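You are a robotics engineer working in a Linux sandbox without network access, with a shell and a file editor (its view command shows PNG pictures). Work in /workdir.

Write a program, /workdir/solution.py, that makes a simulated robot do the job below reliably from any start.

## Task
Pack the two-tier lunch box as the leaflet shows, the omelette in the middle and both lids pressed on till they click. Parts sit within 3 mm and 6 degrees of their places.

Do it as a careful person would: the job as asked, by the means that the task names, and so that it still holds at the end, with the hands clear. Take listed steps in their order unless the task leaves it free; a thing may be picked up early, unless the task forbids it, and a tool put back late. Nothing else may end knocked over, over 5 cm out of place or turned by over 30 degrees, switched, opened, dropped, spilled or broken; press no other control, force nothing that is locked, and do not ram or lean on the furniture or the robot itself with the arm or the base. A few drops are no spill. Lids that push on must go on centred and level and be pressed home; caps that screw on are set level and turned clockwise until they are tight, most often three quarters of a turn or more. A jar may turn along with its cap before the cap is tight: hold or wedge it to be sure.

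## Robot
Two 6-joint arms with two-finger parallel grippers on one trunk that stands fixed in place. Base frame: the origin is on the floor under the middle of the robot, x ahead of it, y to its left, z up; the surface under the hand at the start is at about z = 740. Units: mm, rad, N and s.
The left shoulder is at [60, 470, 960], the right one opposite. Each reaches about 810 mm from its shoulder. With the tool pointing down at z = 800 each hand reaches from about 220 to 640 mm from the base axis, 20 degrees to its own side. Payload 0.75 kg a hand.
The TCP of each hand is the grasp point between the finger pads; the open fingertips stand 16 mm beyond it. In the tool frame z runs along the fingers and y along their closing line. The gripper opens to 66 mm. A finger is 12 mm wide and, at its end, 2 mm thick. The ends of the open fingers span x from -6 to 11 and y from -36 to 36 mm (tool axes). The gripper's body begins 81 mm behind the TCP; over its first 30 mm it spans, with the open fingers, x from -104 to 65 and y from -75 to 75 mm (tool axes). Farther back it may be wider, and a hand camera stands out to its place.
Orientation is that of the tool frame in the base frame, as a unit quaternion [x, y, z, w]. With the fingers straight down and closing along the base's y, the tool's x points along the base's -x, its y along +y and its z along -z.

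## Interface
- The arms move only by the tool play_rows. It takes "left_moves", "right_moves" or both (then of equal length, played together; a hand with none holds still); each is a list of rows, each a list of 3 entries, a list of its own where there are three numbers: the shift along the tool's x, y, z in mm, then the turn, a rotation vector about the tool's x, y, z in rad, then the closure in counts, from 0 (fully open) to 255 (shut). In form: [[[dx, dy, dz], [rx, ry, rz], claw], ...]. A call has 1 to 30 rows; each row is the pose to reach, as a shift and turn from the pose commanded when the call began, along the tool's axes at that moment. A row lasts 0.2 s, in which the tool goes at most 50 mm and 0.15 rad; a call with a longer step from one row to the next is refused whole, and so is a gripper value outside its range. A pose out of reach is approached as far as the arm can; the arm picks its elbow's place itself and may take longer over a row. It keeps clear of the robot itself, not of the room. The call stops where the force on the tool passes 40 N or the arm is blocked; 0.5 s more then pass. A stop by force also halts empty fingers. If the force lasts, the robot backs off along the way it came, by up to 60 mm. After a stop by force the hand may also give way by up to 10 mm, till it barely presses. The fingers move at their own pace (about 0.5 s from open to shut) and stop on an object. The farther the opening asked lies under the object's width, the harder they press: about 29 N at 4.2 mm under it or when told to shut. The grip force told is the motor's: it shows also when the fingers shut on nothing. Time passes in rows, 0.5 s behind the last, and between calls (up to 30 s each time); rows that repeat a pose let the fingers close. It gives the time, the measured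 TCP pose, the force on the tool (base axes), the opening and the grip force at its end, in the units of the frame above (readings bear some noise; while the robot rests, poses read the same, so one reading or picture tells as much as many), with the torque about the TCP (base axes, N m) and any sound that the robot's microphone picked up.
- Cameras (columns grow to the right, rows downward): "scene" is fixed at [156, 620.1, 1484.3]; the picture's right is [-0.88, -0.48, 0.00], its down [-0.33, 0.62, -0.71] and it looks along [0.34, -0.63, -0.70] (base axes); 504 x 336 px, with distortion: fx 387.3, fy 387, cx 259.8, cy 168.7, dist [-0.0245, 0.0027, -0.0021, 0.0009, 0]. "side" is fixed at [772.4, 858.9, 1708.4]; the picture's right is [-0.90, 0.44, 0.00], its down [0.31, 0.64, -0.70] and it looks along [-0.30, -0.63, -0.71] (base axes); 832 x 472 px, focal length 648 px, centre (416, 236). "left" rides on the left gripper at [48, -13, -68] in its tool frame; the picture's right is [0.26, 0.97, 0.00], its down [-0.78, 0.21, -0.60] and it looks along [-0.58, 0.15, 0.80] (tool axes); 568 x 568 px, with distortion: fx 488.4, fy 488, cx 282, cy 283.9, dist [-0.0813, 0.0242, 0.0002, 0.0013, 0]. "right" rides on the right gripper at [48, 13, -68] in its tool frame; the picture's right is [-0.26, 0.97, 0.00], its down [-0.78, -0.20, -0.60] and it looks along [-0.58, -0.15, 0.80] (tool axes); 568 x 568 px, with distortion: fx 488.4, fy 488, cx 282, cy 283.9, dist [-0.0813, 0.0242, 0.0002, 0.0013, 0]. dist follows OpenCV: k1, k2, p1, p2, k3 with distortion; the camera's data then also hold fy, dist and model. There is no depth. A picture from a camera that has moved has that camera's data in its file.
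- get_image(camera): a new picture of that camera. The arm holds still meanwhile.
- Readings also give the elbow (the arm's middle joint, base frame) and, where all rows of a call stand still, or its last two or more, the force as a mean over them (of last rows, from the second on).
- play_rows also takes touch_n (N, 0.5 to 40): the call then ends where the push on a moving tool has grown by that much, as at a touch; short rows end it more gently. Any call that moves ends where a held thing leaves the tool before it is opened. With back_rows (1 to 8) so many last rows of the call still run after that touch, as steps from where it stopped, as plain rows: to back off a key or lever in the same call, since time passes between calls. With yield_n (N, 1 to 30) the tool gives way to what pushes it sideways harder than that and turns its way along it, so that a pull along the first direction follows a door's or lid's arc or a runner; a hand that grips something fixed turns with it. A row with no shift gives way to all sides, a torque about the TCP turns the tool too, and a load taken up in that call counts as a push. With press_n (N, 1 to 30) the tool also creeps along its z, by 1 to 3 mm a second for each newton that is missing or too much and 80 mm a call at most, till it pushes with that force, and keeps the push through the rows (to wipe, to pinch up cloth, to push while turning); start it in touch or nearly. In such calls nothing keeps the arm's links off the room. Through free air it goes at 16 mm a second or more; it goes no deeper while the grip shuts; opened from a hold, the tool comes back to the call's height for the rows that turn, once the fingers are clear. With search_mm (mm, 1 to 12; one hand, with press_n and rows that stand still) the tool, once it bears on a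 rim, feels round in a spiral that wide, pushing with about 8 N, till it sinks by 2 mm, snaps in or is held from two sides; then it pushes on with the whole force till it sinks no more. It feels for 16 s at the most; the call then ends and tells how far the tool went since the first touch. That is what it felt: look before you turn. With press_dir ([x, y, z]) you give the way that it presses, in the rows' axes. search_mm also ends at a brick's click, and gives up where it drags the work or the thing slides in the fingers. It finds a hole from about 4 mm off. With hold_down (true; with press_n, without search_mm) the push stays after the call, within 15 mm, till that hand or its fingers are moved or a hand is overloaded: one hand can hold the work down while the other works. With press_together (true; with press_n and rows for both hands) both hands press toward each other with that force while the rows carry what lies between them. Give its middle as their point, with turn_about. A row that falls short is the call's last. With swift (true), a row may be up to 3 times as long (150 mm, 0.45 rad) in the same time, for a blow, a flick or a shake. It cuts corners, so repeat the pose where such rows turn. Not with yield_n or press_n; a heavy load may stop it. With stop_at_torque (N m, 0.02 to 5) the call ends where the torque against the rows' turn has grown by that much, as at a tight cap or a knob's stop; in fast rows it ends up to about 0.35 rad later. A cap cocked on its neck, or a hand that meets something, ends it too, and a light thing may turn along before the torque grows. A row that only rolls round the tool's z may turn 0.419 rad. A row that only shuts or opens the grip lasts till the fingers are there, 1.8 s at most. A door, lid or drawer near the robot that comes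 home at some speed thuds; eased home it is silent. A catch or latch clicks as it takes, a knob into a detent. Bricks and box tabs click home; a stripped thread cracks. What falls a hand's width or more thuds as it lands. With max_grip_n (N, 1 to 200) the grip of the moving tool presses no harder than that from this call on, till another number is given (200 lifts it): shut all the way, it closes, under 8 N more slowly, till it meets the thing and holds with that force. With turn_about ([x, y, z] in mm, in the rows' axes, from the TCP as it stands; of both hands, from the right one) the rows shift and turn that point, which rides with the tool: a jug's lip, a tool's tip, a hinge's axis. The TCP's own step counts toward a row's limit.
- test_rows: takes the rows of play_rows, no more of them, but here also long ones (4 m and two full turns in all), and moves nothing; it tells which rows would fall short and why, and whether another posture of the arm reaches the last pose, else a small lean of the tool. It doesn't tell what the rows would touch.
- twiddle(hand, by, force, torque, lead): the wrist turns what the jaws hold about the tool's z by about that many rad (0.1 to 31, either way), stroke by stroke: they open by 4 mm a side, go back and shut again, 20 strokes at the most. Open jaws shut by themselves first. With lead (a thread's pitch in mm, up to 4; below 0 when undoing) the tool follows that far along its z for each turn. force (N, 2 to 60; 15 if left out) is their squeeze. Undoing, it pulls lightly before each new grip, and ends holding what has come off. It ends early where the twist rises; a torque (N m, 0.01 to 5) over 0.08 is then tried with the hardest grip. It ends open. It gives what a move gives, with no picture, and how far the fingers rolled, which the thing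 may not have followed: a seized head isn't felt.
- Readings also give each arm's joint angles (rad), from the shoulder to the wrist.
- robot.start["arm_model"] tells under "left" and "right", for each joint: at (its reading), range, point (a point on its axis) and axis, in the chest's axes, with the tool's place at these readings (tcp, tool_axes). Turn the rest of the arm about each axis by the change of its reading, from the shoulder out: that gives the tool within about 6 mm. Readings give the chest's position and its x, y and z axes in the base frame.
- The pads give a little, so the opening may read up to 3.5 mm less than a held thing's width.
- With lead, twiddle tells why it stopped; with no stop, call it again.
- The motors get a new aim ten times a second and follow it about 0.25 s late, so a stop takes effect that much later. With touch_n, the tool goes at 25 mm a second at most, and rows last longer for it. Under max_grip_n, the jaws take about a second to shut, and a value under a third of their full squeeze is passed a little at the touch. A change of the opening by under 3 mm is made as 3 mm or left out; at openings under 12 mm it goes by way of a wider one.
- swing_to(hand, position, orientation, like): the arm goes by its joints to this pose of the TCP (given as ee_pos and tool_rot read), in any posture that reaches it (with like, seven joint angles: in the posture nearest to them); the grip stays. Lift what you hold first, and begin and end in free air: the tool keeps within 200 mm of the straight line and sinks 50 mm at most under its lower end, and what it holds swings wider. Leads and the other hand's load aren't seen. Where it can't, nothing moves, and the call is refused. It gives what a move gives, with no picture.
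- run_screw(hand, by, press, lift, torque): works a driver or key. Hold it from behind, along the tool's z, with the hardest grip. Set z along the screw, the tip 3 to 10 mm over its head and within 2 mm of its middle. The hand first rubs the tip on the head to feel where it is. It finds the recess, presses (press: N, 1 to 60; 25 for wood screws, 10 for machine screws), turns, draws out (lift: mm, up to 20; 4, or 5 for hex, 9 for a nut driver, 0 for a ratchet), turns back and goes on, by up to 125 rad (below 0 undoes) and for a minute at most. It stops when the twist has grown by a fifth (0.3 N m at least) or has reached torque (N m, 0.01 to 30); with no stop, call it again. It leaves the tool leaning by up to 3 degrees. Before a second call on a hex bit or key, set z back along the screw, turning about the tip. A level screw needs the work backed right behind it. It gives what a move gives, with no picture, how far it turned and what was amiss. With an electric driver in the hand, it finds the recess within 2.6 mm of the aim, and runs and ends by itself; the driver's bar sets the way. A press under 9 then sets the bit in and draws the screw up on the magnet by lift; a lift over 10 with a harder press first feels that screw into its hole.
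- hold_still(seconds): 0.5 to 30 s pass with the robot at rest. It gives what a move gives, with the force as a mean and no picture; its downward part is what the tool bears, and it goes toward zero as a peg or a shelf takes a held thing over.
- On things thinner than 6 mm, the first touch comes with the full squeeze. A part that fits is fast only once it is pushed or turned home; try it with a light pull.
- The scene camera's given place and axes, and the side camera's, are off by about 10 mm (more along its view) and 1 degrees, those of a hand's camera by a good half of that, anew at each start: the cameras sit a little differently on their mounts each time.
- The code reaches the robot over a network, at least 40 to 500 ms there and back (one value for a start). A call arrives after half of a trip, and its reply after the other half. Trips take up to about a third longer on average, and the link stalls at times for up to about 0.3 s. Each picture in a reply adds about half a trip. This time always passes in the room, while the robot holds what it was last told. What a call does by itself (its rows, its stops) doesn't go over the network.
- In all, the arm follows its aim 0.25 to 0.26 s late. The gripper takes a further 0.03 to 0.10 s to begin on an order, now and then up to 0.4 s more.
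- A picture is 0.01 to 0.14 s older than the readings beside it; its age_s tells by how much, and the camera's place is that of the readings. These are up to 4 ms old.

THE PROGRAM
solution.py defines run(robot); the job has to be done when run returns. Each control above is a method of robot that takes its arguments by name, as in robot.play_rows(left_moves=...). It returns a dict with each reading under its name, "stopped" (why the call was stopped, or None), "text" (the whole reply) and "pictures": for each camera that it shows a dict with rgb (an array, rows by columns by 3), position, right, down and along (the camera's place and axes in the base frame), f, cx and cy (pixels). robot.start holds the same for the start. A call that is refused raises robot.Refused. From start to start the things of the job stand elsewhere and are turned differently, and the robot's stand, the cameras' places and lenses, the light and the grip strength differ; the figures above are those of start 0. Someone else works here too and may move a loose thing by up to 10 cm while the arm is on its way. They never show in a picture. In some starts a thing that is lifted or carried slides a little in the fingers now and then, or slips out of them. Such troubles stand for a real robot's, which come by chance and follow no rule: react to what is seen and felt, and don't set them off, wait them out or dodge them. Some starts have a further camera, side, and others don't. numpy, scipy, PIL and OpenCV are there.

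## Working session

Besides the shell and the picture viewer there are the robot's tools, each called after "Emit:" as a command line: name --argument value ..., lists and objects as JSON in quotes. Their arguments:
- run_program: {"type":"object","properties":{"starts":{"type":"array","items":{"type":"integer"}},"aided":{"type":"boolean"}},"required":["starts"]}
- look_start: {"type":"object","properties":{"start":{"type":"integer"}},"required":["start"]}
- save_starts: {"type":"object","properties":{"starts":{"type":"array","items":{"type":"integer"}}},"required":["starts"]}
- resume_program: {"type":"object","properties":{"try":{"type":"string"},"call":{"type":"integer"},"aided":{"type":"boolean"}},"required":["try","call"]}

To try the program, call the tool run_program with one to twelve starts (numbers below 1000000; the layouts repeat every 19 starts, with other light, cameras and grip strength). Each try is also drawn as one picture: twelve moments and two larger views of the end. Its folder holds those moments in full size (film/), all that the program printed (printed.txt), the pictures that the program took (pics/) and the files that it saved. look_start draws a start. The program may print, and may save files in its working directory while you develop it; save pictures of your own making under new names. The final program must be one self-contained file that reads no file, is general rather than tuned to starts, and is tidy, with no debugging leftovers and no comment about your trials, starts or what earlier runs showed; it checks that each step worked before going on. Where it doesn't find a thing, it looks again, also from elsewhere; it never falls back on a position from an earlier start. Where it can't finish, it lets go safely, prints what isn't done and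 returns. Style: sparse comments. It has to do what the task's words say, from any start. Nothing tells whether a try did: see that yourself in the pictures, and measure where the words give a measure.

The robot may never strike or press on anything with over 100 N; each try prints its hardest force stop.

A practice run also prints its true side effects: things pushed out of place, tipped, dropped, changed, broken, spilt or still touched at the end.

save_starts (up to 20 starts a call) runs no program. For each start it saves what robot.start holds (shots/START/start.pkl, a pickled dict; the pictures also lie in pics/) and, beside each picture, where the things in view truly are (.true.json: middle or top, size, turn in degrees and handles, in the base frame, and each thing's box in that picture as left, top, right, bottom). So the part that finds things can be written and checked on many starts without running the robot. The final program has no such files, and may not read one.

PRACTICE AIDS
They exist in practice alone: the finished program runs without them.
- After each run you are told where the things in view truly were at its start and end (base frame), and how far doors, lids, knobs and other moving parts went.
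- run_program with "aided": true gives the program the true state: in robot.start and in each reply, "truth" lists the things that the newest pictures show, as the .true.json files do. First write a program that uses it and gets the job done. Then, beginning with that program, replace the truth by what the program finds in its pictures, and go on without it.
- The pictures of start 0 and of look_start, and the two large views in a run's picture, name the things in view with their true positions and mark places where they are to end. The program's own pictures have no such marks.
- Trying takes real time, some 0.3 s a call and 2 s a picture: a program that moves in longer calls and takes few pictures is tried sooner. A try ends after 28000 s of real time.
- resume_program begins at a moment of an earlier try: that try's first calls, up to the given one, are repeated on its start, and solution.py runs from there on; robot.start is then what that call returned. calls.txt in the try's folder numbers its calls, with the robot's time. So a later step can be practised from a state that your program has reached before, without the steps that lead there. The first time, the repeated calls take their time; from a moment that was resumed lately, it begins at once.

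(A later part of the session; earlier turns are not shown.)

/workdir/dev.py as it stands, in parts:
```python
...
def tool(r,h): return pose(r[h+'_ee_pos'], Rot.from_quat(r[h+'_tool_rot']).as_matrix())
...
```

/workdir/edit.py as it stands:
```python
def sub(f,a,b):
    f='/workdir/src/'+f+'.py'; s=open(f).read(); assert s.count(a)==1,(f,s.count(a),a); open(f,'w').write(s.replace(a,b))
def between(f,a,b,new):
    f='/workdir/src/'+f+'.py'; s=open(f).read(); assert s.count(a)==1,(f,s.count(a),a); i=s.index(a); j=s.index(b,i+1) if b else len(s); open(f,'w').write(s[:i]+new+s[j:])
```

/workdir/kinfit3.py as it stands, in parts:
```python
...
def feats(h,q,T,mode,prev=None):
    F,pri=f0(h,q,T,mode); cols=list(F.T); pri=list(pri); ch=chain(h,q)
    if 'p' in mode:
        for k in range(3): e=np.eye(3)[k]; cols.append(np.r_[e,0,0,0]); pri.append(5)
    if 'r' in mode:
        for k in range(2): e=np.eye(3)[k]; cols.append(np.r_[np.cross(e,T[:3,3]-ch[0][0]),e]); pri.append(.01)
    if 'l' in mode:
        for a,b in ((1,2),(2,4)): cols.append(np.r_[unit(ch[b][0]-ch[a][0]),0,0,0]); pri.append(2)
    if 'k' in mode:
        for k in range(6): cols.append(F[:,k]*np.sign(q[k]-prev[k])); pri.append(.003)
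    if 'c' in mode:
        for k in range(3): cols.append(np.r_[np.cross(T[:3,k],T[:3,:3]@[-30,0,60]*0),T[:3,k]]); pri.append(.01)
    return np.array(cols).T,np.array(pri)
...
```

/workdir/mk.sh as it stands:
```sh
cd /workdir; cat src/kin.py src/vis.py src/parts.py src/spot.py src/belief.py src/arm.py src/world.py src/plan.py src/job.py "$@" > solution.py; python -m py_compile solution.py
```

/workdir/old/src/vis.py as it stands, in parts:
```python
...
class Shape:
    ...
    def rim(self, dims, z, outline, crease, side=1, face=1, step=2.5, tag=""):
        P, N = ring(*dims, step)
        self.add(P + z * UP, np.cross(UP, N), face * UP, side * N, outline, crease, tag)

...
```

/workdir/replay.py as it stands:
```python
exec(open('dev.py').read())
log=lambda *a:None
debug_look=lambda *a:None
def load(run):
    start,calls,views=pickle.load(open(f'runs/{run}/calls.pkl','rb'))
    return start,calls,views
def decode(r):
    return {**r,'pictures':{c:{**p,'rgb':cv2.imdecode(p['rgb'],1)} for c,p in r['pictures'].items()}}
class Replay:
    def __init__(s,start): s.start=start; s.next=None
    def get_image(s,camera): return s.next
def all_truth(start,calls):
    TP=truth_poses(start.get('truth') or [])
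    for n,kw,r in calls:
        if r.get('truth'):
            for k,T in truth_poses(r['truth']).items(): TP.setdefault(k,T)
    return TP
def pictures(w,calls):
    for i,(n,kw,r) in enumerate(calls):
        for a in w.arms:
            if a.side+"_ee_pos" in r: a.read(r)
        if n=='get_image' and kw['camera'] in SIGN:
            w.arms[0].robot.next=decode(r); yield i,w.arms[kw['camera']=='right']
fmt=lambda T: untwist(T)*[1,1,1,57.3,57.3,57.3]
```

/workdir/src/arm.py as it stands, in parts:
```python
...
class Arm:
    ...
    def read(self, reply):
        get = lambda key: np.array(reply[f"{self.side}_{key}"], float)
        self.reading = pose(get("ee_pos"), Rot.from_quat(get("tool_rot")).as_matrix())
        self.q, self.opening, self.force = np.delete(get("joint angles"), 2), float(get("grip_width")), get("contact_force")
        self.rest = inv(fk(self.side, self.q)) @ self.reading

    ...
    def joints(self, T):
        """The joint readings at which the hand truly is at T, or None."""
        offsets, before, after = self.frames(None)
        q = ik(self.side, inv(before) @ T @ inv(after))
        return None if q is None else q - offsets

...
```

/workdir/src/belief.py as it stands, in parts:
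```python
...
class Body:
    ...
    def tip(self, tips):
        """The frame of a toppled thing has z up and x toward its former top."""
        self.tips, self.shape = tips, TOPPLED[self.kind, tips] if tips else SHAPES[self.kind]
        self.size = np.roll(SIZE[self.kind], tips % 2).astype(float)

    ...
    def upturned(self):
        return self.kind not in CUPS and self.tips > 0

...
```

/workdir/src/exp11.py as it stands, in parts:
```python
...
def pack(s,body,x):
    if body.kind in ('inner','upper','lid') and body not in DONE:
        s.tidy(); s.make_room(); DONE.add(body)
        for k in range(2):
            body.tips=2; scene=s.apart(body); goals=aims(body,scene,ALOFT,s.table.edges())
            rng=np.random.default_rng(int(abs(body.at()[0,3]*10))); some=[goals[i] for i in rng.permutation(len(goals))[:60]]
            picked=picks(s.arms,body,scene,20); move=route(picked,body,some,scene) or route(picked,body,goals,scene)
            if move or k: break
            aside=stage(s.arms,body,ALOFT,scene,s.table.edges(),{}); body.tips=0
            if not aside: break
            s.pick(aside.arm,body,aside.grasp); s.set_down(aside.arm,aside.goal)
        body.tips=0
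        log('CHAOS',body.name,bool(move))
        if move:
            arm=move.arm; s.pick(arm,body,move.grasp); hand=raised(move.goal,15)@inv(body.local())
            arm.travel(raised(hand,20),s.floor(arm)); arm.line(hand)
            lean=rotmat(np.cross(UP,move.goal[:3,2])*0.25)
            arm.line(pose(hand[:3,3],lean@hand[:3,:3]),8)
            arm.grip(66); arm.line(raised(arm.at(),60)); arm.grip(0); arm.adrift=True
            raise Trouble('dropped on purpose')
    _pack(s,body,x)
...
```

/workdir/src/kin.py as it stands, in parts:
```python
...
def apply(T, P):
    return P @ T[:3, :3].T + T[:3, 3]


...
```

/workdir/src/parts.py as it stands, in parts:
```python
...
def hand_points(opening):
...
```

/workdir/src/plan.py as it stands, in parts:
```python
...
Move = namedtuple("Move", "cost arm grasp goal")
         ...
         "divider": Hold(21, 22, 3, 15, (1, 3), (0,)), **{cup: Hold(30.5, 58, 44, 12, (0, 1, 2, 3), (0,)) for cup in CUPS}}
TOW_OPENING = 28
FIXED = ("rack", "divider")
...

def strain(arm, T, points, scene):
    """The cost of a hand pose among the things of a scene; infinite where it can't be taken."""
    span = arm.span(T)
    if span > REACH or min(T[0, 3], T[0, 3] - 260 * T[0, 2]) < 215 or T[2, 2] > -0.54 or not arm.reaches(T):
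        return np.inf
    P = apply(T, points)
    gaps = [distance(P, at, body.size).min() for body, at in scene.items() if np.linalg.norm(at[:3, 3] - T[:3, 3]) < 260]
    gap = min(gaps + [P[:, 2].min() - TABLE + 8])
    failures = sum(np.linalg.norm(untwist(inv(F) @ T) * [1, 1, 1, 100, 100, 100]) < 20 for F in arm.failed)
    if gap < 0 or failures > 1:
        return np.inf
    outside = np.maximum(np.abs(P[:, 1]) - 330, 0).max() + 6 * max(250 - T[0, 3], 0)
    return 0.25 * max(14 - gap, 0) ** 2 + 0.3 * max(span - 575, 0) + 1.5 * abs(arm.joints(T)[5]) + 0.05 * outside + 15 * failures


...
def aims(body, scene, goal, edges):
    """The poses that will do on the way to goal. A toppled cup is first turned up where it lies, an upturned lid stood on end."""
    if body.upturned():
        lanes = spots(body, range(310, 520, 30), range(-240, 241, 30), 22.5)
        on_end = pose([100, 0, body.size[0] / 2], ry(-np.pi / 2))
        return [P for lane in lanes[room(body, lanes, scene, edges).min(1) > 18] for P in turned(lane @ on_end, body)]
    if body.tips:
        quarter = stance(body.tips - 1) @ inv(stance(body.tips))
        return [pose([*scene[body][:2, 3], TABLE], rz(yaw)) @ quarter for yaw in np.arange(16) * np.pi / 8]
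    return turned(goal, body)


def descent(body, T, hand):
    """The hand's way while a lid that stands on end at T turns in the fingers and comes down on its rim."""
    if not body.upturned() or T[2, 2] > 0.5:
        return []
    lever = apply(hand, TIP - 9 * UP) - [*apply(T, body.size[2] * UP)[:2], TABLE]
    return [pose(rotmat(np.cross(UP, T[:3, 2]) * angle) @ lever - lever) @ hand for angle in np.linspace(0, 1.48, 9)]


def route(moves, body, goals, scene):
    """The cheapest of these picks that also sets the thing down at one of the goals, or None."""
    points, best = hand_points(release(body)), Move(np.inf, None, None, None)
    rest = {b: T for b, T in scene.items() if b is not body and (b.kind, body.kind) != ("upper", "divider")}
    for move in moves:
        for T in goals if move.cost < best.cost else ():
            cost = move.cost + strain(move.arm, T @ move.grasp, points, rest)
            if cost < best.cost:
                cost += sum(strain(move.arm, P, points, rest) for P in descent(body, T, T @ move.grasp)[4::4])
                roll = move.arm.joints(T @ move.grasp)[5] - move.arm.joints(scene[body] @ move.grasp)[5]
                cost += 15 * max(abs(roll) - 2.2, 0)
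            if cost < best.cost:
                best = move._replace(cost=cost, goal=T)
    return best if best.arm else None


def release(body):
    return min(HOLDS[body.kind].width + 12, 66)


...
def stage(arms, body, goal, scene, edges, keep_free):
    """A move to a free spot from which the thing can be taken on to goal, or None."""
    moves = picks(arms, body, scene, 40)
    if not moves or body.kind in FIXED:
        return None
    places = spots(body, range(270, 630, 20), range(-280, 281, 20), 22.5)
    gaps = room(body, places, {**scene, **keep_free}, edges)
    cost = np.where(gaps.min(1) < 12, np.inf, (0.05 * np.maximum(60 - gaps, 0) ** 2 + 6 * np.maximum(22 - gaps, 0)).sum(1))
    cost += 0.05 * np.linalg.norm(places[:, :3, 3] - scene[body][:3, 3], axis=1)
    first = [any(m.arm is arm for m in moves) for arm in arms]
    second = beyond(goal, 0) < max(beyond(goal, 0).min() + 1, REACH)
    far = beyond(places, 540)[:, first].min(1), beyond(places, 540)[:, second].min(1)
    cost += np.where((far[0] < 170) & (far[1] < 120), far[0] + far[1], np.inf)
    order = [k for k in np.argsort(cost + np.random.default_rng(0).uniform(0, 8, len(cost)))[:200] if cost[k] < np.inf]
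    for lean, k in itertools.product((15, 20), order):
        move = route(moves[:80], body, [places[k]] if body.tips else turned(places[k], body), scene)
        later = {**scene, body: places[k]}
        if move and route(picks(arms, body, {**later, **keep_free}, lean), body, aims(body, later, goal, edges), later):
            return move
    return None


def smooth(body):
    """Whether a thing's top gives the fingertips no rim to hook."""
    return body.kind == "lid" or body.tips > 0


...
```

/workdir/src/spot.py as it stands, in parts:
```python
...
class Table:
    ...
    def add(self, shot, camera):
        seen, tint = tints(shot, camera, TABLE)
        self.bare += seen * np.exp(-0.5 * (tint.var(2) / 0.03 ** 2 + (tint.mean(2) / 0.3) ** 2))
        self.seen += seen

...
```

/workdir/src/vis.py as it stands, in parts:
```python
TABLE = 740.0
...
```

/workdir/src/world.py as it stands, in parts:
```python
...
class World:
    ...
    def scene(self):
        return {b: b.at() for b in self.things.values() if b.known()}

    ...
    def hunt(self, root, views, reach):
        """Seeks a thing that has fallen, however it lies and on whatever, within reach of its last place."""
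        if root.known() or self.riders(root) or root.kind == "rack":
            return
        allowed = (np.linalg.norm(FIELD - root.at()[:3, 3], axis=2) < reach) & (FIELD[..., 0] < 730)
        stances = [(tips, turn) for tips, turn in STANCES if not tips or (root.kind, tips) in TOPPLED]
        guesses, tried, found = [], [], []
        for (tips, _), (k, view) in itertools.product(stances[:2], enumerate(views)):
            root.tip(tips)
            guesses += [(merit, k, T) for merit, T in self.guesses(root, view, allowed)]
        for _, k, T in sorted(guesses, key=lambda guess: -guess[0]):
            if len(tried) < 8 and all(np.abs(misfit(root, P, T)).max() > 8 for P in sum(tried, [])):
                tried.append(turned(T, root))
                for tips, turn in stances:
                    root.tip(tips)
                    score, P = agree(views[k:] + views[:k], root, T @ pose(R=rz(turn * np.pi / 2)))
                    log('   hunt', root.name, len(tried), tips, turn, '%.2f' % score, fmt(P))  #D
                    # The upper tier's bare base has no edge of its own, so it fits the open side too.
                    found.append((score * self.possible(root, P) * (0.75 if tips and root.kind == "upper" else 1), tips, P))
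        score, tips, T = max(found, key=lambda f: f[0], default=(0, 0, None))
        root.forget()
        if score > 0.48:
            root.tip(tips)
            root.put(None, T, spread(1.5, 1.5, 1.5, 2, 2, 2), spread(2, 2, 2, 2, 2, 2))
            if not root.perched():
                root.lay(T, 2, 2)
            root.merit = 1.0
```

Emit:
run_program --starts '[13,30,32,15]' --aided true

```text
start 13: the program ran to its end; ended at 1299 s after 626 calls; force stops 0; side effects: none; picture: runs/029_start13/film.png
truly, at the start (base frame, mm): rice tier middle [480.0, 143.0, 761.0], turned 178.0 degrees; upper tier middle [470.0, 390.0, 756.0], turned -96.0 degrees; divider middle [294.0, 224.0, 770.0], turned -159.0 degrees; divider middle [308.0, 184.0, 770.0], turned -159.0 degrees; bean cup middle [339.0, 64.0, 761.0], turned -119.0 degrees; omelette cup middle [295.0, -54.0, 761.0], turned 134.0 degrees; tomato cup middle [331.0, -134.0, 761.0], turned -137.0 degrees; inner lid middle [571.0, 223.0, 749.0], turned -177.0 degrees; lunch box lid middle [552.0, -15.0, 754.0], turned -133.0 degrees; filter spout middle [375.0, 528.0, 811.0], turned -90.0 degrees; divider rack middle [301.0, 204.0, 751.0], turned -69.0 degrees; filter housing middle [550.0, 575.0, 805.0], turned 90.0 degrees; spout stand middle [375.0, 575.0, 753.0], turned -90.0 degrees; cartridge stopper middle [375.0, 615.0, 771.0], turned 90.0 degrees
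truly, at the end (base frame, mm): rice tier middle [353.0, 8.0, 761.0], turned 159.0 degrees; upper tier middle [354.0, 8.0, 802.0], turned -20.0 degrees; divider middle [328.0, 17.0, 811.0], turned 69.0 degrees; divider middle [379.0, -2.0, 811.0], turned 70.0 degrees; bean cup middle [303.0, 27.0, 811.0], turned 159.0 degrees; omelette cup middle [353.0, 8.0, 811.0], turned -110.0 degrees; tomato cup middle [404.0, -11.0, 811.0], turned 160.0 degrees; inner lid middle [353.0, 8.0, 785.0], turned -21.0 degrees; lunch box lid middle [354.0, 8.0, 825.0], turned -20.0 degrees; filter spout middle [375.0, 528.0, 811.0], turned -90.0 degrees; divider rack middle [301.0, 205.0, 751.0], turned -68.0 degrees; brass flame ring middle [415.0, -530.0, 747.0], turned 90.0 degrees; spout stand middle [375.0, 575.0, 753.0], turned -90.0 degrees; cartridge stopper middle [375.0, 615.0, 771.0], turned 90.0 degrees; filter housing middle [550.0, 575.0, 805.0], turned 90.0 degrees; enamel drip dish middle [550.0, -585.0, 749.0], turned 90.0 degrees
Trouble: dropped on purpose.
Trouble: dropped on purpose.
Trouble: dropped on purpose.
The lunch box is packed.

start 30: the program ran to its end; ended at 1094 s after 483 calls; force stops 1, the hardest at 43 N; side effects: none; picture: runs/029_start30/film.png
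truly, at the start (base frame, mm): rice tier middle [465.0, -165.0, 761.0], turned 89.0 degrees; upper tier middle [562.0, 225.0, 756.0], turned -60.0 degrees; divider middle [387.0, 182.0, 770.0], turned 177.0 degrees; divider middle [385.0, 140.0, 770.0], turned 177.0 degrees; bean cup middle [337.0, -120.0, 761.0], turned -143.0 degrees; omelette cup middle [602.0, -99.0, 761.0], turned 0.0 degrees; tomato cup middle [518.0, -316.0, 761.0], turned 175.0 degrees; inner lid middle [437.0, 21.0, 749.0], turned -175.0 degrees; lunch box lid middle [354.0, -335.0, 754.0], turned 176.0 degrees; divider rack middle [386.0, 161.0, 751.0], turned -93.0 degrees; filter spout middle [375.0, 328.0, 811.0], turned -90.0 degrees; spout stand middle [375.0, 375.0, 753.0], turned -90.0 degrees; filter housing middle [550.0, 375.0, 805.0], turned 90.0 degrees; cartridge stopper middle [375.0, 415.0, 771.0], turned 90.0 degrees
truly, at the end (base frame, mm): rice tier middle [368.0, 19.0, 761.0], turned 15.0 degrees; upper tier middle [368.0, 19.0, 802.0], turned 15.0 degrees; divider middle [342.0, 12.0, 811.0], turned 105.0 degrees; divider middle [394.0, 25.0, 811.0], turned 105.0 degrees; omelette cup middle [368.0, 19.0, 811.0], turned 15.0 degrees; tomato cup middle [316.0, 5.0, 811.0], turned -165.0 degrees; inner lid middle [368.0, 19.0, 785.0], turned -165.0 degrees; lunch box lid middle [368.0, 19.0, 825.0], turned 15.0 degrees; filter spout middle [375.0, 328.0, 811.0], turned -90.0 degrees; cartridge stopper middle [375.0, 415.0, 771.0], turned 90.0 degrees; spout stand middle [375.0, 375.0, 753.0], turned -90.0 degrees; filter housing middle [550.0, 376.0, 805.0], turned 92.0 degrees; divider rack middle [385.0, 163.0, 751.0], turned -92.0 degrees; water filter base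 middle [504.0, 560.0, 769.0], turned -90.0 degrees
Trouble: the inner isn't where it was.
Trouble: the left arm: stopped in row 11 (left hand): the force on the tool passed its limit at 43 N (the readings are from after the stop); the commanded pose is now the measured one.
Trouble: dropped on purpose.
The lunch box is packed.

start 32: the program ran to its end; ended at 2028 s after 725 calls; force stops 0; side effects: none; picture: runs/029_start32/film.png
truly, at the start (base frame, mm): rice tier middle [480.0, 143.0, 761.0], turned 178.0 degrees; upper tier middle [470.0, 390.0, 756.0], turned -96.0 degrees; divider middle [294.0, 224.0, 770.0], turned -159.0 degrees; divider middle [308.0, 184.0, 770.0], turned -159.0 degrees; bean cup middle [339.0, 64.0, 761.0], turned -119.0 degrees; omelette cup middle [295.0, -54.0, 761.0], turned 134.0 degrees; tomato cup middle [331.0, -134.0, 761.0], turned -137.0 degrees; inner lid middle [571.0, 223.0, 749.0], turned -177.0 degrees; lunch box lid middle [552.0, -15.0, 754.0], turned -133.0 degrees; divider rack middle [301.0, 204.0, 751.0], turned -69.0 degrees
truly, at the end (base frame, mm): rice tier middle [349.0, 25.0, 761.0], turned 133.0 degrees; upper tier middle [449.0, -23.0, 824.0], turned -123.0 degrees; divider middle [294.0, 224.0, 770.0], turned -159.0 degrees; divider middle [308.0, 184.0, 770.0], turned -159.0 degrees; bean cup middle [431.0, -111.0, 761.0], turned -179.0 degrees; omelette cup middle [295.0, -54.0, 761.0], turned 134.0 degrees; tomato cup middle [331.0, -134.0, 761.0], turned -137.0 degrees; inner lid middle [349.0, 25.0, 785.0], turned -47.0 degrees; lunch box lid middle [552.0, -15.0, 754.0], turned -133.0 degrees; filter spout middle [375.0, 528.0, 811.0], turned -90.0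 degrees; divider rack middle [301.0, 204.0, 751.0], turned -69.0 degrees; brass flame ring middle [415.0, -530.0, 747.0], turned 90.0 degrees; spout stand middle [375.0, 575.0, 753.0], turned -90.0 degrees; filter housing middle [550.0, 575.0, 805.0], turned 90.0 degrees; enamel drip dish middle [550.0, -585.0, 749.0], turned 90.0 degrees
Trouble: dropped on purpose.
Trouble: dropped on purpose.
Trouble: can't find the upper.
Trouble: can't find the upper.
Trouble: can't find the upper.
Trouble: can't find the upper.
Trouble: can't find the upper.
Trouble: can't find the upper.
Trouble: can't find the upper.
Trouble: can't find the upper.
Not packed: upper, divider1, divider2, bean, omelette, tomato, lid.

start 15: the program ran to its end; ended at 922 s after 509 calls; force stops 0; side effects: none; picture: runs/029_start15/film.png
truly, at the start (base frame, mm): rice tier middle [463.0, 95.0, 761.0], turned -3.0 degrees; upper tier middle [598.0, 308.0, 756.0], turned 175.0 degrees; divider middle [455.0, 269.0, 770.0], turned 155.0 degrees; divider middle [437.0, 231.0, 770.0], turned 155.0 degrees; bean cup middle [366.0, -118.0, 761.0], turned -115.0 degrees; omelette cup middle [507.0, -118.0, 761.0], turned 109.0 degrees; tomato cup middle [515.0, -238.0, 761.0], turned -43.0 degrees; inner lid middle [640.0, 92.0, 749.0], turned -98.0 degrees; lunch box lid middle [624.0, -113.0, 754.0], turned -89.0 degrees; divider rack middle [446.0, 250.0, 751.0], turned -115.0 degrees; filter spout middle [425.0, 428.0, 811.0], turned -90.0 degrees; spout stand middle [425.0, 475.0, 753.0], turned -90.0 degrees
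truly, at the end (base frame, mm): rice tier middle [354.0, 32.0, 761.0], turned -90.0 degrees; upper tier middle [355.0, 33.0, 802.0], turned 90.0 degrees; divider middle [355.0, 59.0, 811.0], turned 180.0 degrees; divider middle [355.0, 5.0, 811.0], turned 180.0 degrees; bean cup middle [355.0, -21.0, 811.0], turned -90.0 degrees; omelette cup middle [354.0, 32.0, 811.0], turned 180.0 degrees; tomato cup middle [355.0, 85.0, 811.0], turned 89.0 degrees; inner lid middle [354.0, 32.0, 785.0], turned 90.0 degrees; lunch box lid middle [355.0, 33.0, 825.0], turned -90.0 degrees; filter spout middle [425.0, 428.0, 811.0], turned -90.0 degrees; divider rack middle [446.0, 250.0, 751.0], turned -115.0 degrees; spout stand middle [425.0, 475.0, 753.0], turned -90.0 degrees; cartridge stopper middle [425.0, 515.0, 771.0], turned 90.0 degrees; filter housing middle [600.0, 475.0, 805.0], turned 90.0 degrees; brass flame ring middle [465.0, -630.0, 747.0], turned 90.0 degrees
Trouble: the left arm: stopped in row 4 (left hand): the held thing left the tool; the commanded pose is now the measured one.
Trouble: the upper isn't where it was.
Trouble: the right arm: stopped in row 12 (right hand): the held thing left the tool; the commanded pose is now the measured one.
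The lunch box is packed.
```

```bash
cd /workdir; for s in 13 30 32 15; do echo == $s; grep "CHAOS\|TROUBLE\|fetch\|aside\|tow \|>>" runs/029_start$s/log.txt | grep -v "can't find\|fetch \(div\|bean\|om\|tom\)\|snap" | cut -c1-150 | uniq | head -24; grep " hunt " runs/029_start$s/log.txt | awk '{print $1,$3,$5,$7}' | sort -k1,1 -k3,3 -k4,4nr | awk '!s[$1 $3]++' | head -8 | tr '\n' ';'; echo; done; grep -B12 -A6 "passed its limit" runs/029_start30/log.txt | grep -v " spot " | cut -c1-220 | head -30
```

```text
== 13
[20] aside bean right 5.7597522698482315 [   0.     1.    47.5 -123.7  123.7    7.6] [ 430. -120.  740.   -0.   -0.  -90.]
[40] fetch rice left 1.7132176401141306 [  3.   0.  36.   0. 180.   0.]
[89] CHAOS inner True
[109] TROUBLE dropped on purpose
[126] fetch inner left 125.81199702760388 [  57.6    0.    17.2   -0.  -140.    -0. ]
[160] fetch inner left 25.66744396014925 [  3.   0.  24.   0. 180.   0.]
[199] CHAOS upper True
[220] TROUBLE dropped on purpose
[236] aside upper left 4.337164735112282 [ -3.   0.  30. 180.  -0.   0.] [470.  140.  740.    0.    0.   67.5]
[258] fetch upper left 16.152244083395964 [ -3.   0.  30. 180.  -0.   0.]
[500] CHAOS lid True
[520] TROUBLE dropped on purpose
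[538] fetch lid left 83.69416716815252 [  57.6    0.    20.2   -0.  -140.    -0. ]
[580] fetch lid left 22.28746713588496 [  1.   0.  23.   0. 173.   0.]
[126] inner 0 0.60;[126] inner 2 0.74;[236] upper 0 0.70;[236] upper 2 0.74;[538] lid 0 0.38;[538] lid 2 0.68;
== 30
[20] fetch rice right 1.6760646624875504 [  3.   0.  36.   0. 180.   0.]
[47] TROUBLE the inner isn't where it was
[56] fetch rice right 1.7616097363394512 [  3.   0.  36.   0. 180.   0.]
[79] fetch inner right 25.59199704027825 [  3.   0.  24.   0. 180.   0.]
[117] CHAOS upper True
[129]    >> stopped in row 11 (left hand): the force on the tool passed its limit at 43 N (the readings are from after the stop); the commanded pose i
[129] TROUBLE the left arm: stopped in row 11 (left hand): the force on the tool passed its limit at 43 N (the readings are from after the stop); the 
[130]    >> None ['stops so far: 1, the hardest at 43 N']
[131]    >> None ['stops so far: 1, the hardest at 43 N']
[132]    >> None ['stops so far: 1, the hardest at 43 N']
[132] fetch upper left 15.997326250017066 [  3.   0.  30.   0. 180.   0.]
[133]    >> None ['stops so far: 1, the hardest at 43 N']
[134]    >> None ['stops so far: 1, the hardest at 43 N']
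[135]    >> None ['stops so far: 1, the hardest at 43 N']
[136]    >> None ['stops so far: 1, the hardest at 43 N']
[138]    >> None ['stops so far: 1, the hardest at 43 N']
[140]    >> None ['stops so far: 1, the hardest at 43 N']
[141]    >> None ['stops so far: 1, the hardest at 43 N']
[142]    >> None ['stops so far: 1, the hardest at 43 N']
[143]    >> None ['stops so far: 1, the hardest at 43 N']
[144]    >> None ['stops so far: 1, the hardest at 43 N']
[145]    >> None ['stops so far: 1, the hardest at 43 N']
[146]    >> None ['stops so far: 1, the hardest at 43 N']
[147]    >> None ['stops so far: 1, the hardest at 43 N']
[402] lid 0 0.39;[402] lid 2 0.62;
== 32
[20] aside bean right 5.757726065903665 [   0.     1.    47.5 -123.7  123.7    7.6] [ 430. -120.  740.   -0.   -0.  -90.]
[41] fetch rice left 1.7020917740302184 [  3.   0.  36.   0. 180.   0.]
[94] CHAOS inner True
[115] TROUBLE dropped on purpose
[132] aside inner left 22.65728617575697 [ -3.   0.  19. 180.  -0.   0.] [470. 160. 740.   0.   0.  45.]
[170] fetch inner left 89.48956275891382 [  57.6    0.    17.2   -0.  -140.    -0. ]
[207] fetch rice left 1.094208617217706 [  3.   0.  36.   0. 180.   0.]
[230] fetch inner left 24.76892174453403 [  3.   0.  24.   0. 180.   0.]
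[277] CHAOS upper True
[298] TROUBLE dropped on purpose
[132] inner 0 0.60;[132] inner 2 0.74;[170] inner 0 0.59;[170] inner 2 0.76;[317] upper 0 0.22;[317] upper 2 0.23;[353] upper 0 0.14;[353] upper 2 0.18;
== 15
[20] fetch rice left 1.9320547238198538 [  3.   0.  36.   0. 180.   0.]
[44] CHAOS inner False
[44] tow inner left 18.130204531157503 [  2.3   4.9  27.4 135.3  85.6 -36.2] [636.6  93.4 740.   -0.   -0.   82.2] [586.4 126.2 740.   -0.   -0.   82.
[53]    tow z 752.5 err [0.1 1.  0.5 0.2 0.  0. ] F [-7.7  5.3  2.6] open 28.1
[59] aside inner left 57.08673664533082 [  61.8    1.1   24.2    0.7 -165.9    5.8] [510. 140. 740.   0.   0.  45.]
[75]    >> stopped in row 4 (left hand): the held thing left the tool; the commanded pose is now the measured one ['stopped in row 4 (left hand): the 
[75] TROUBLE the left arm: stopped in row 4 (left hand): the held thing left the tool; the commanded pose is now the measured one
[81] aside inner left 47.553929704998716 [ 54.    1.1  24.9 175.7   0.4 -10.7] [510. 140. 740.   0.   0.  45.]
[104] fetch inner left 25.865532597624913 [  3.   0.  24.   0. 180.   0.]
[152] TROUBLE the upper isn't where it was
[158] fetch upper left 23.48448189513086 [  1.   0.  31.   0. 173.   0.]
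[412]    >> stopped in row 12 (right hand): the held thing left the tool; the commanded pose is now the measured one ['stopped in row 12 (right hand):
[412] TROUBLE the right arm: stopped in row 12 (right hand): the held thing left the tool; the commanded pose is now the measured one
[423] tow lid right 18.104356771002795 [   2.3   -4.9   43.4 -134.6   86.4   36.1] [ 643.8 -108.9  740.     0.     0.   -82.9] [ 592.7 -140.5  740.   
[435]    tow z 770.6 err [-0.7 -0.9  2.6 -0.2  0.4 -0. ] F [-9.2 -5.4 12. ] open 27.8
[441] aside lid right 48.61476072486412 [  54.    -1.1   22.9 -175.7    0.4   10.7] [ 510. -200.  740.    0.    0.  180.]
[467] fetch lid right 18.336722573285428 [ -3.   0.  22. 180.  -0.   0.]

[110]    >> None ['heard: snap']
[110]    press 15 z 784.6 err [-0.1  0.8  1.8  0.1 -0.2  0.2] F [ 0.4  2.9 17.5] open 57.5
[111]    eased z 785.0 err [ 0.1  0.8  2.2  0.1 -0.2  0.2] F [ 0.8 -0.7 -2.2] open 57.5
[112] look right inner*:0.88  | inner true [369.0, 19.0, 785.0] -165.0 tilt 0 d [-6.4  1.   0.4]
[112]    in hand [   2.8   -0.1   24.6    0.  -179.8   -0.9] [-0.3  0.   8.6]
[116] look left inner*:0.90 rice*:0.88 bean:0.74 lid:0.71 divider1:0.79 omelette:0.76 rack:0.78 divider2:0.88  | rice true [369.0, 19.0, 761.0] 15.0 tilt 0 d [-6.8  0.4 -0. ] | inner true [369.0, 19.0, 785.0] -165.0 tilt
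[117] look right inner*:0.94 rice*:- omelette:0.81  | rice true [369.0, 19.0, 761.0] 15.0 tilt 0 d [-6.8  0.4 -0. ] | inner true [369.0, 19.0, 785.0] -165.0 tilt 0 d [-6.9  0.7  0.3]
[117]    placed inner [True, True] [ 0.   0.3  0.3 -0.5  0.1  0.2]
[117] site (np.float64(230.0), np.float64(-405.0)) False []
[117] CHAOS upper True
[122] look left upper*:0.77  | upper true [562.0, 225.0, 756.0] -60.0 tilt 0 d [-5.9  0.9 -0. ]
[124] look left upper*:0.75  | upper true [562.0, 225.0, 756.0] -60.0 tilt 0 d [-5.7  1.  -0. ]
[129]    >> stopped in row 11 (left hand): the force on the tool passed its limit at 43 N (the readings are from after the stop); the commanded pose is now the measured one ['stops so far: 1, the hardest at 43 N', 'stopp
[129] TROUBLE the left arm: stopped in row 11 (left hand): the force on the tool passed its limit at 43 N (the readings are from after the stop); the commanded pose is now the measured one
[130]    >> None ['stops so far: 1, the hardest at 43 N']
[131]    >> None ['stops so far: 1, the hardest at 43 N']
[132]    >> None ['stops so far: 1, the hardest at 43 N']
[132] site (np.float64(230.0), np.float64(-405.0)) False []
[132] fetch upper left 15.997326250017066 [  3.   0.  30.   0. 180.   0.]
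[133]    >> None ['stops so far: 1, the hardest at 43 N']
```

View /workdir/runs/029_start30/film.png

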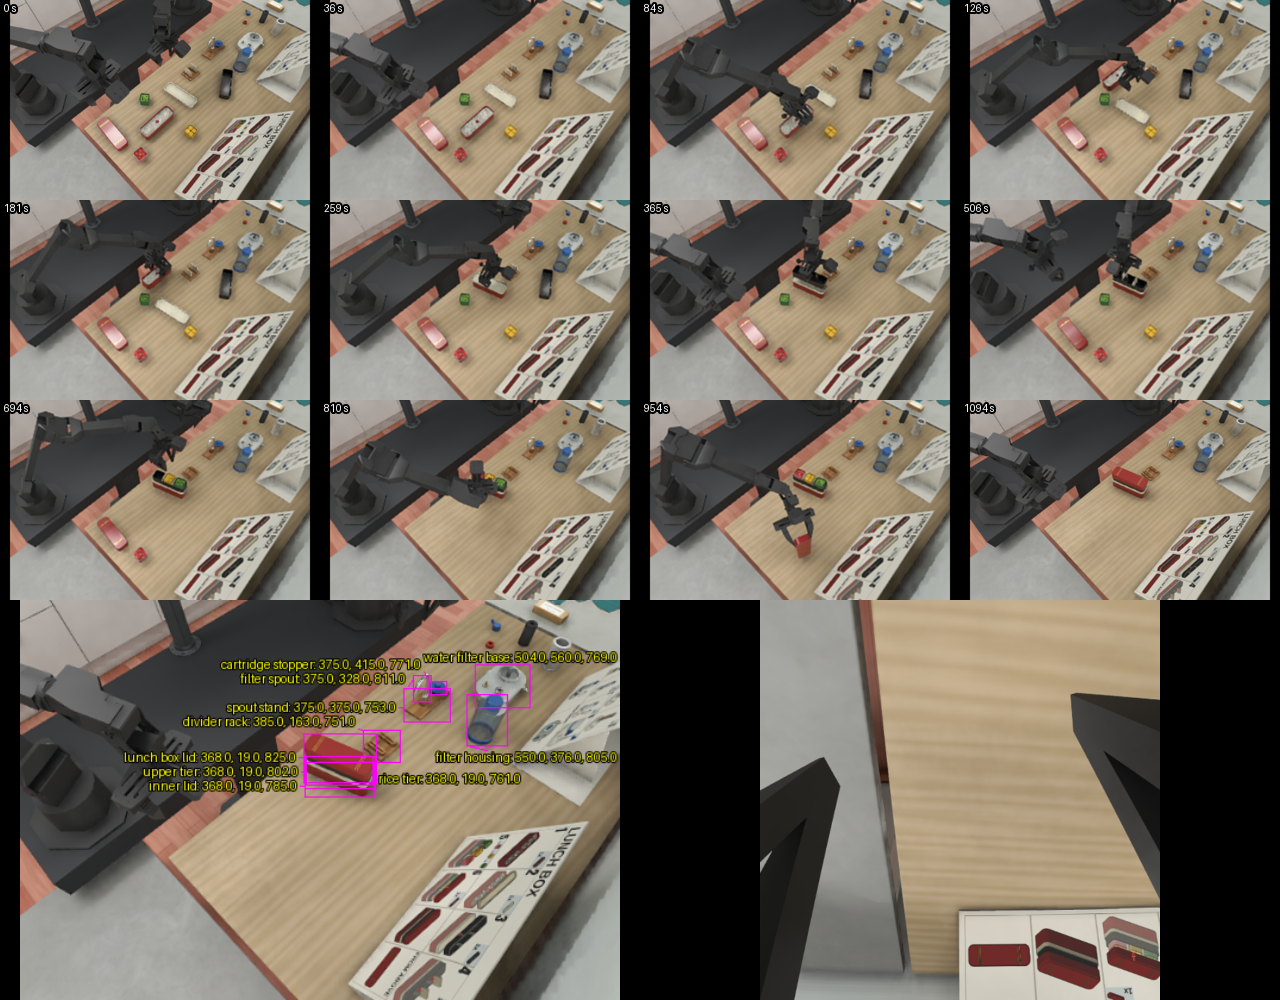

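```bash
cd /workdir && export OMP_NUM_THREADS=1; cat > t_tmp.py <<'EOF'
exec(open('replay.py').read())
start,calls,views=load('029_start30')
for n in (126,127,128,129):
    r=calls[n-1][2]; T=tool(r,'left'); P=apply(T,hand_points(66)); d=np.hypot(P[:,0]-550,P[:,1]-375)[P[:,2]<880]
    print(n,calls[n-1][0],T[:3,3],T[:3,2],'maxy',P[:,1].max().round(),'gap to housing axis',d.min().round(),r['left_elbow'],r['left_contact_force'])
import re,collections
c=collections.Counter()
for f in glob.glob('runs/0[12]*/log.txt'):
    for m in re.finditer(r'\] tow (\w+) (\w+) \S+ \[(.*?)\] \[(.*?)\]',open(f).read()):
        g=np.array(m[3].split(),float); p=np.array(m[4].split(),float); R=Rot.from_rotvec(np.radians(g[3:])).as_matrix()
        c[m[1],round(np.degrees(np.arccos(-R[2,2]))),int(round(p[0],-1)),int(round(p[1],-1))]+=1
print(c)
EOF
python t_tmp.py; python - <<'EOF'
import glob,json
rows=set()
for f in glob.glob('/workdir/shots/*/pics/*scene.true.json')+glob.glob('/workdir/shots/*/*scene.true.json'):
    t=json.load(open(f)); t=t if isinstance(t,list) else t.get('things',[])
    own=('rice tier','upper tier','inner lid','lunch box lid','bean cup','omelette cup','tomato cup','divider','divider rack')
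    fo=[x for x in t if x['name'] not in own and 'centre' in x]; ow=[x for x in t if x['name'] in own]
    rows.add((min([round(x['centre'][1]) for x in fo if x['centre'][1]>0]+[999]),max(round(x['centre'][1]) for x in ow),max([round(x['centre'][1]) for x in fo if x['centre'][1]<0]+[-999]),min(round(x['centre'][1]) for x in ow)))
print(sorted(rows))
EOF
```

```text
126 play_rows [553.2 269.3 826.1] [ 0.37 -0.53 -0.77] maxy 518.0 gap to housing axis 8.0 [264.1, 423.2, 1183.1] [-4.8, -3.1, 28.9]
127 play_rows [553.9 269.6 825.9] [ 0.37 -0.52 -0.77] maxy 518.0 gap to housing axis 8.0 [265.0, 423.0, 1182.2] [-1.4, -2.9, 30.1]
128 play_rows [555.1 270.5 826.5] [ 0.37 -0.52 -0.77] maxy 519.0 gap to housing axis 9.0 [265.0, 424.2, 1182.1] [-1.6, -4.7, 34.0]
129 play_rows [554.3 272.  826.8] [ 0.37 -0.52 -0.77] maxy 521.0 gap to housing axis 9.0 [265.0, 424.1, 1183.1] [-2.0, 0.3, 1.7]
Counter({('lid', 30, 630, -110): 7, ('lid', 30, 630, -100): 4, ('inner', 30, 640, 90): 4, ('inner', 20, 600, 110): 3, ('inner', 30, 630, 90): 1, ('tomato', 35, 630, -80): 1, ('lid', 30, 640, -110): 1})
[(328, 225, -999, -335), (328, 225, -138, -318), (378, 223, -24, -311), (378, 251, -999, -288), (378, 291, -999, -277), (428, 284, -999, -222), (428, 287, -999, -199), (428, 299, -999, -307), (428, 308, -999, -238), (428, 316, -999, -212), (428, 324, -50, -270), (428, 358, -999, -219), (478, 411, -999, -228), (528, 374, -999, -100), (528, 390, -999, -134), (999, 240, -680, -284), (999, 316, -999, -262), (999, 361, -530, -178), (999, 368, -999, -155)]
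```

```bash
cd /workdir && export OMP_NUM_THREADS=1 OPENBLAS_NUM_THREADS=1; python - <<'EOF'
from edit import *
between('plan','def route(','def release(','''def route(moves, body, goals, scene):
    """The cheapest of these picks that also sets the thing down at one of the goals, or None."""
    points, best = hand_points(release(body)), Move(np.inf, None, None, None)
    rest = {b: T for b, T in scene.items() if b is not body and (b.kind, body.kind) != ("upper", "divider")}
    for move in moves:
        for T in goals if move.cost < best.cost else ():
            start, way = scene[body] @ move.grasp, descent(body, T, T @ move.grasp)[::4]
            if way and any(overhang(apply(P, points)) for P in [start] + way):
                continue
            cost = move.cost + strain(move.arm, T @ move.grasp, points, rest)
            if cost < best.cost:
                cost += sum(strain(move.arm, P, points, rest) for P in way[1:])
                cost += 15 * max(abs(move.arm.joints(T @ move.grasp)[5] - move.arm.joints(start)[5]) - 2.2, 0)
            if cost < best.cost:
                best = move._replace(cost=cost, goal=T)
    return best if best.arm else None


''')
sub('plan','''    outside = np.maximum(np.abs(P[:, 1]) - 330, 0).max() + 6''','''    outside = overhang(P) + 6''')
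sub('plan','''def strain(''','''def overhang(P):
    """How far points stand out to the sides, where things of other jobs may be."""
    return max(np.abs(P[:, 1]).max() - 330, 0)


def strain(''')
EOF
(timeout 560 python t_flip2.py 1 40 > f0.txt & timeout 560 python t_flip4.py 1 >f1.txt; wait); cut -d' ' -f1 f0.txt | sort | uniq -c; awk '{print $NF}' f0.txt | tr '\n' ' '; sort f1.txt
```

```text
      9 direct
      6 stage
3.7s 4.9s 7.7s 16.1s 2.7s 8.1s 7.2s 4.0s 8.6s 0.6s 4.3s 2.0s 3.3s 3.2s 3.5s stage 021_start11 inner [475.0, 96.0, -128.0] 308 15 85 57.9s
```

```bash
cd /workdir && export OMP_NUM_THREADS=1 OPENBLAS_NUM_THREADS=1; python - <<'EOF'
from edit import *
between('plan','def route(','def release(','''def route(moves, body, goals, scene):
    """The cheapest of these picks that also sets the thing down at one of the goals, or None."""
    points, best = hand_points(release(body)), Move(np.inf, None, None, None)
    rest = {b: T for b, T in scene.items() if b is not body and (b.kind, body.kind) != ("upper", "divider")}
    astray = lambda hand: body.upturned() and hand[2, 2] > -0.85 and overhang(apply(hand, points)) > 0
    for move in moves:
        start = scene[body] @ move.grasp
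        for T in goals if move.cost < best.cost and not astray(start) else ():
            end = T @ move.grasp
            cost = move.cost + strain(move.arm, end, points, rest)
            if cost < best.cost and not astray(end):
                cost += sum(np.inf if astray(P) else strain(move.arm, P, points, rest) for P in descent(body, T, end)[4::4])
                cost += 15 * max(abs(move.arm.joints(end)[5] - move.arm.joints(start)[5]) - 2.2, 0)
                best = min(best, move._replace(cost=cost, goal=T), key=lambda m: m.cost)
    return best if best.arm else None


''')
EOF
(timeout 560 python t_flip2.py 1 40 > f0.txt & timeout 560 python t_flip4.py 1 >f1.txt; wait); cut -d' ' -f1 f0.txt | sort | uniq -c; awk '{print $NF}' f0.txt | tr '\n' ' '; sort f1.txt
```

```text
     13 direct
     22 stage
      5 tow
0.8s 1.0s 1.3s 3.0s 0.8s 1.4s 1.1s 0.4s 1.6s 0.3s 0.8s 0.4s 0.8s 0.9s 0.5s 99.3s 1.3s 1.0s 1.1s 1.0s 2.5s 1.9s 42.1s 1.1s 0.3s 0.2s 1.8s 0.3s 1.2s 1.5s 0.5s 0.4s 1.0s 1.1s 48.0s 0.2s 1.2s 1.0s 2.1s 1.0s stage 021_start11 inner [475.0, 96.0, -128.0] 308 15 85 14.4s
stage 021_start15 inner [465.0, 104.0, 61.0] 224 18 86 9.1s
stage 021_start15 upper [397.0, 144.0, -17.0] 264 6 32 3.7s
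stage 021_start80 inner [543.0, 96.0, -24.0] 128 6 22 10.8s
stage 022_start30 inner [413.0, -27.0, -30.0] 844 18 99 2.8s
stage 022_start30 upper [566.0, 198.0, -60.0] 972 9 60 4.7s
tow 021_start11 upper [534.0, 169.0, -43.0] 424 6 35 99.8s
tow 021_start17 inner [492.0, 174.0, -38.0] 396 4 27 108.8s
tow 021_start17 upper [526.0, 194.0, 82.0] 440 18 104 122.6s
tow 021_start80 upper [588.0, 221.0, 24.0] 140 8 53 51.3s
tow 022_start32 inner [548.0, 201.0, 9.0] 332 10 61 115.7s
```

```bash
cd /workdir && export OMP_NUM_THREADS=1 OPENBLAS_NUM_THREADS=1; python - <<'EOF'
from edit import *
between('plan','def overhang(','def strain(','''def astray(body, T, points):
    """Whether a hand that lies low to turn a thing over reaches out to the sides, where things of other jobs may stand."""
    P = apply(T, points)
    return body.upturned() and T[2, 2] > -0.85 and bool(((np.abs(P[:, 1]) > SIDES) & (P[:, 2] < TABLE + 150)).any())


''')
sub('plan','''    outside = overhang(P) + 6''','''    outside = np.maximum(np.abs(P[:, 1]) - SIDES, 0).max() + 6''')
sub('plan','''TOW_OPENING = 28''','''TOW_OPENING, SIDES = 28, 330''')
sub('plan','''    astray = lambda hand: body.upturned() and hand[2, 2] > -0.85 and overhang(apply(hand, points)) > 0
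''','')
sub('plan','not astray(start)','not astray(body, start, points)')
sub('plan','''            if cost < best.cost and not astray(end):
                cost += sum(np.inf if astray(P) else strain(move.arm, P, points, rest) for P in descent(body, T, end)[4::4])
''','''            if cost < best.cost:
                way = descent(body, T, end)[::4]
                cost += sum(np.inf if astray(body, P, points) else strain(move.arm, P, points, rest) for P in way[1:])
''')
sub('plan','''                way = descent(body, T, end)[::4]
                cost += sum(np.inf if astray(body, P, points) else strain(move.arm, P, points, rest) for P in way[1:])
''','''                way = descent(body, T, end)[4::4]
                cost += sum(np.inf if astray(body, P, points) else strain(move.arm, P, points, rest) for P in way)
''')
sub('plan','''    cost += 0.05 * np.linalg.norm(places[:, :3, 3] - scene[body][:3, 3], axis=1)
''','''    cost += 0.05 * np.linalg.norm(places[:, :3, 3] - scene[body][:3, 3], axis=1) + np.abs(places[:, 1, 3]) * body.upturned()
''')
EOF
(timeout 560 python t_flip2.py 1 40 > f0.txt & timeout 560 python t_flip4.py 1 >f1.txt; wait); cut -d' ' -f1 f0.txt | sort | uniq -c; awk '{print $NF}' f0.txt | tr '\n' ' '; sort f1.txt
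```

```text
     13 direct
     22 stage
      5 tow
1.1s 1.1s 1.7s 2.0s 1.5s 7.0s 1.9s 0.5s 22.0s 0.3s 0.9s 0.4s 0.9s 1.0s 0.6s 77.0s 10.8s 1.1s 2.5s 11.6s 2.3s 1.9s 33.8s 2.6s 0.4s 0.2s 21.7s 0.4s 1.5s 1.6s 0.5s 0.4s 1.3s 1.3s 44.2s 0.2s 23.0s 1.1s 2.4s 5.0s stage 021_start11 inner [475.0, 96.0, -128.0] 308 15 85 34.0s
stage 021_start11 upper [534.0, 169.0, -43.0] 424 6 35 41.4s
stage 021_start15 inner [465.0, 104.0, 61.0] 224 18 86 2.7s
stage 021_start15 upper [397.0, 144.0, -17.0] 264 6 32 1.5s
stage 021_start80 inner [543.0, 96.0, -24.0] 128 6 22 3.7s
stage 021_start80 upper [588.0, 221.0, 24.0] 140 8 53 17.3s
stage 022_start30 inner [413.0, -27.0, -30.0] 844 18 99 2.3s
stage 022_start30 upper [566.0, 198.0, -60.0] 972 9 60 2.1s
tow 021_start17 inner [492.0, 174.0, -38.0] 396 4 27 107.2s
tow 021_start17 upper [526.0, 194.0, 82.0] 440 18 104 121.0s
tow 022_start32 inner [548.0, 201.0, 9.0] 332 10 61 113.7s
```

```bash
cd /workdir && python - <<'EOF'
from edit import *
sub('plan','''    return body.kind == "lid" or body.tips > 0''','''    return (body.kind == "lid") != (body.tips > 0)''')
sub('plan','''A toppled cup is first turned up where it lies, an upturned lid stood on end.''','''A toppled cup is first turned up where it lies, a long part stood on end.''')
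sub('plan','''while a lid that stands on end at T turns in the fingers and comes down on its rim.''','''while a part that stands on end at T turns in the fingers and comes down the right way up.''')
sub('world','''The upper tier's bare base has no edge of its own, so it fits the open side too.''','''The upper tier's bare base has no edge of its own, so it also fits the open side.''')
sub('belief','''"""The frame of a toppled thing has z up and x toward its former top."""''','''"""Takes the thing to lie so many quarter turns from upright; its frame then has z up and x toward its former top."""''')
s=open('src/exp11.py').read().replace('*0.25)','*0.4)').replace("for k in range(2):","for k in range(3):").replace("if move or k: break","if move or k==2: break"); open('src/exp11.py','w').write(s)
EOF
sh mk.sh src/dbg.py src/exp11.py
```

```text
(no output)
```

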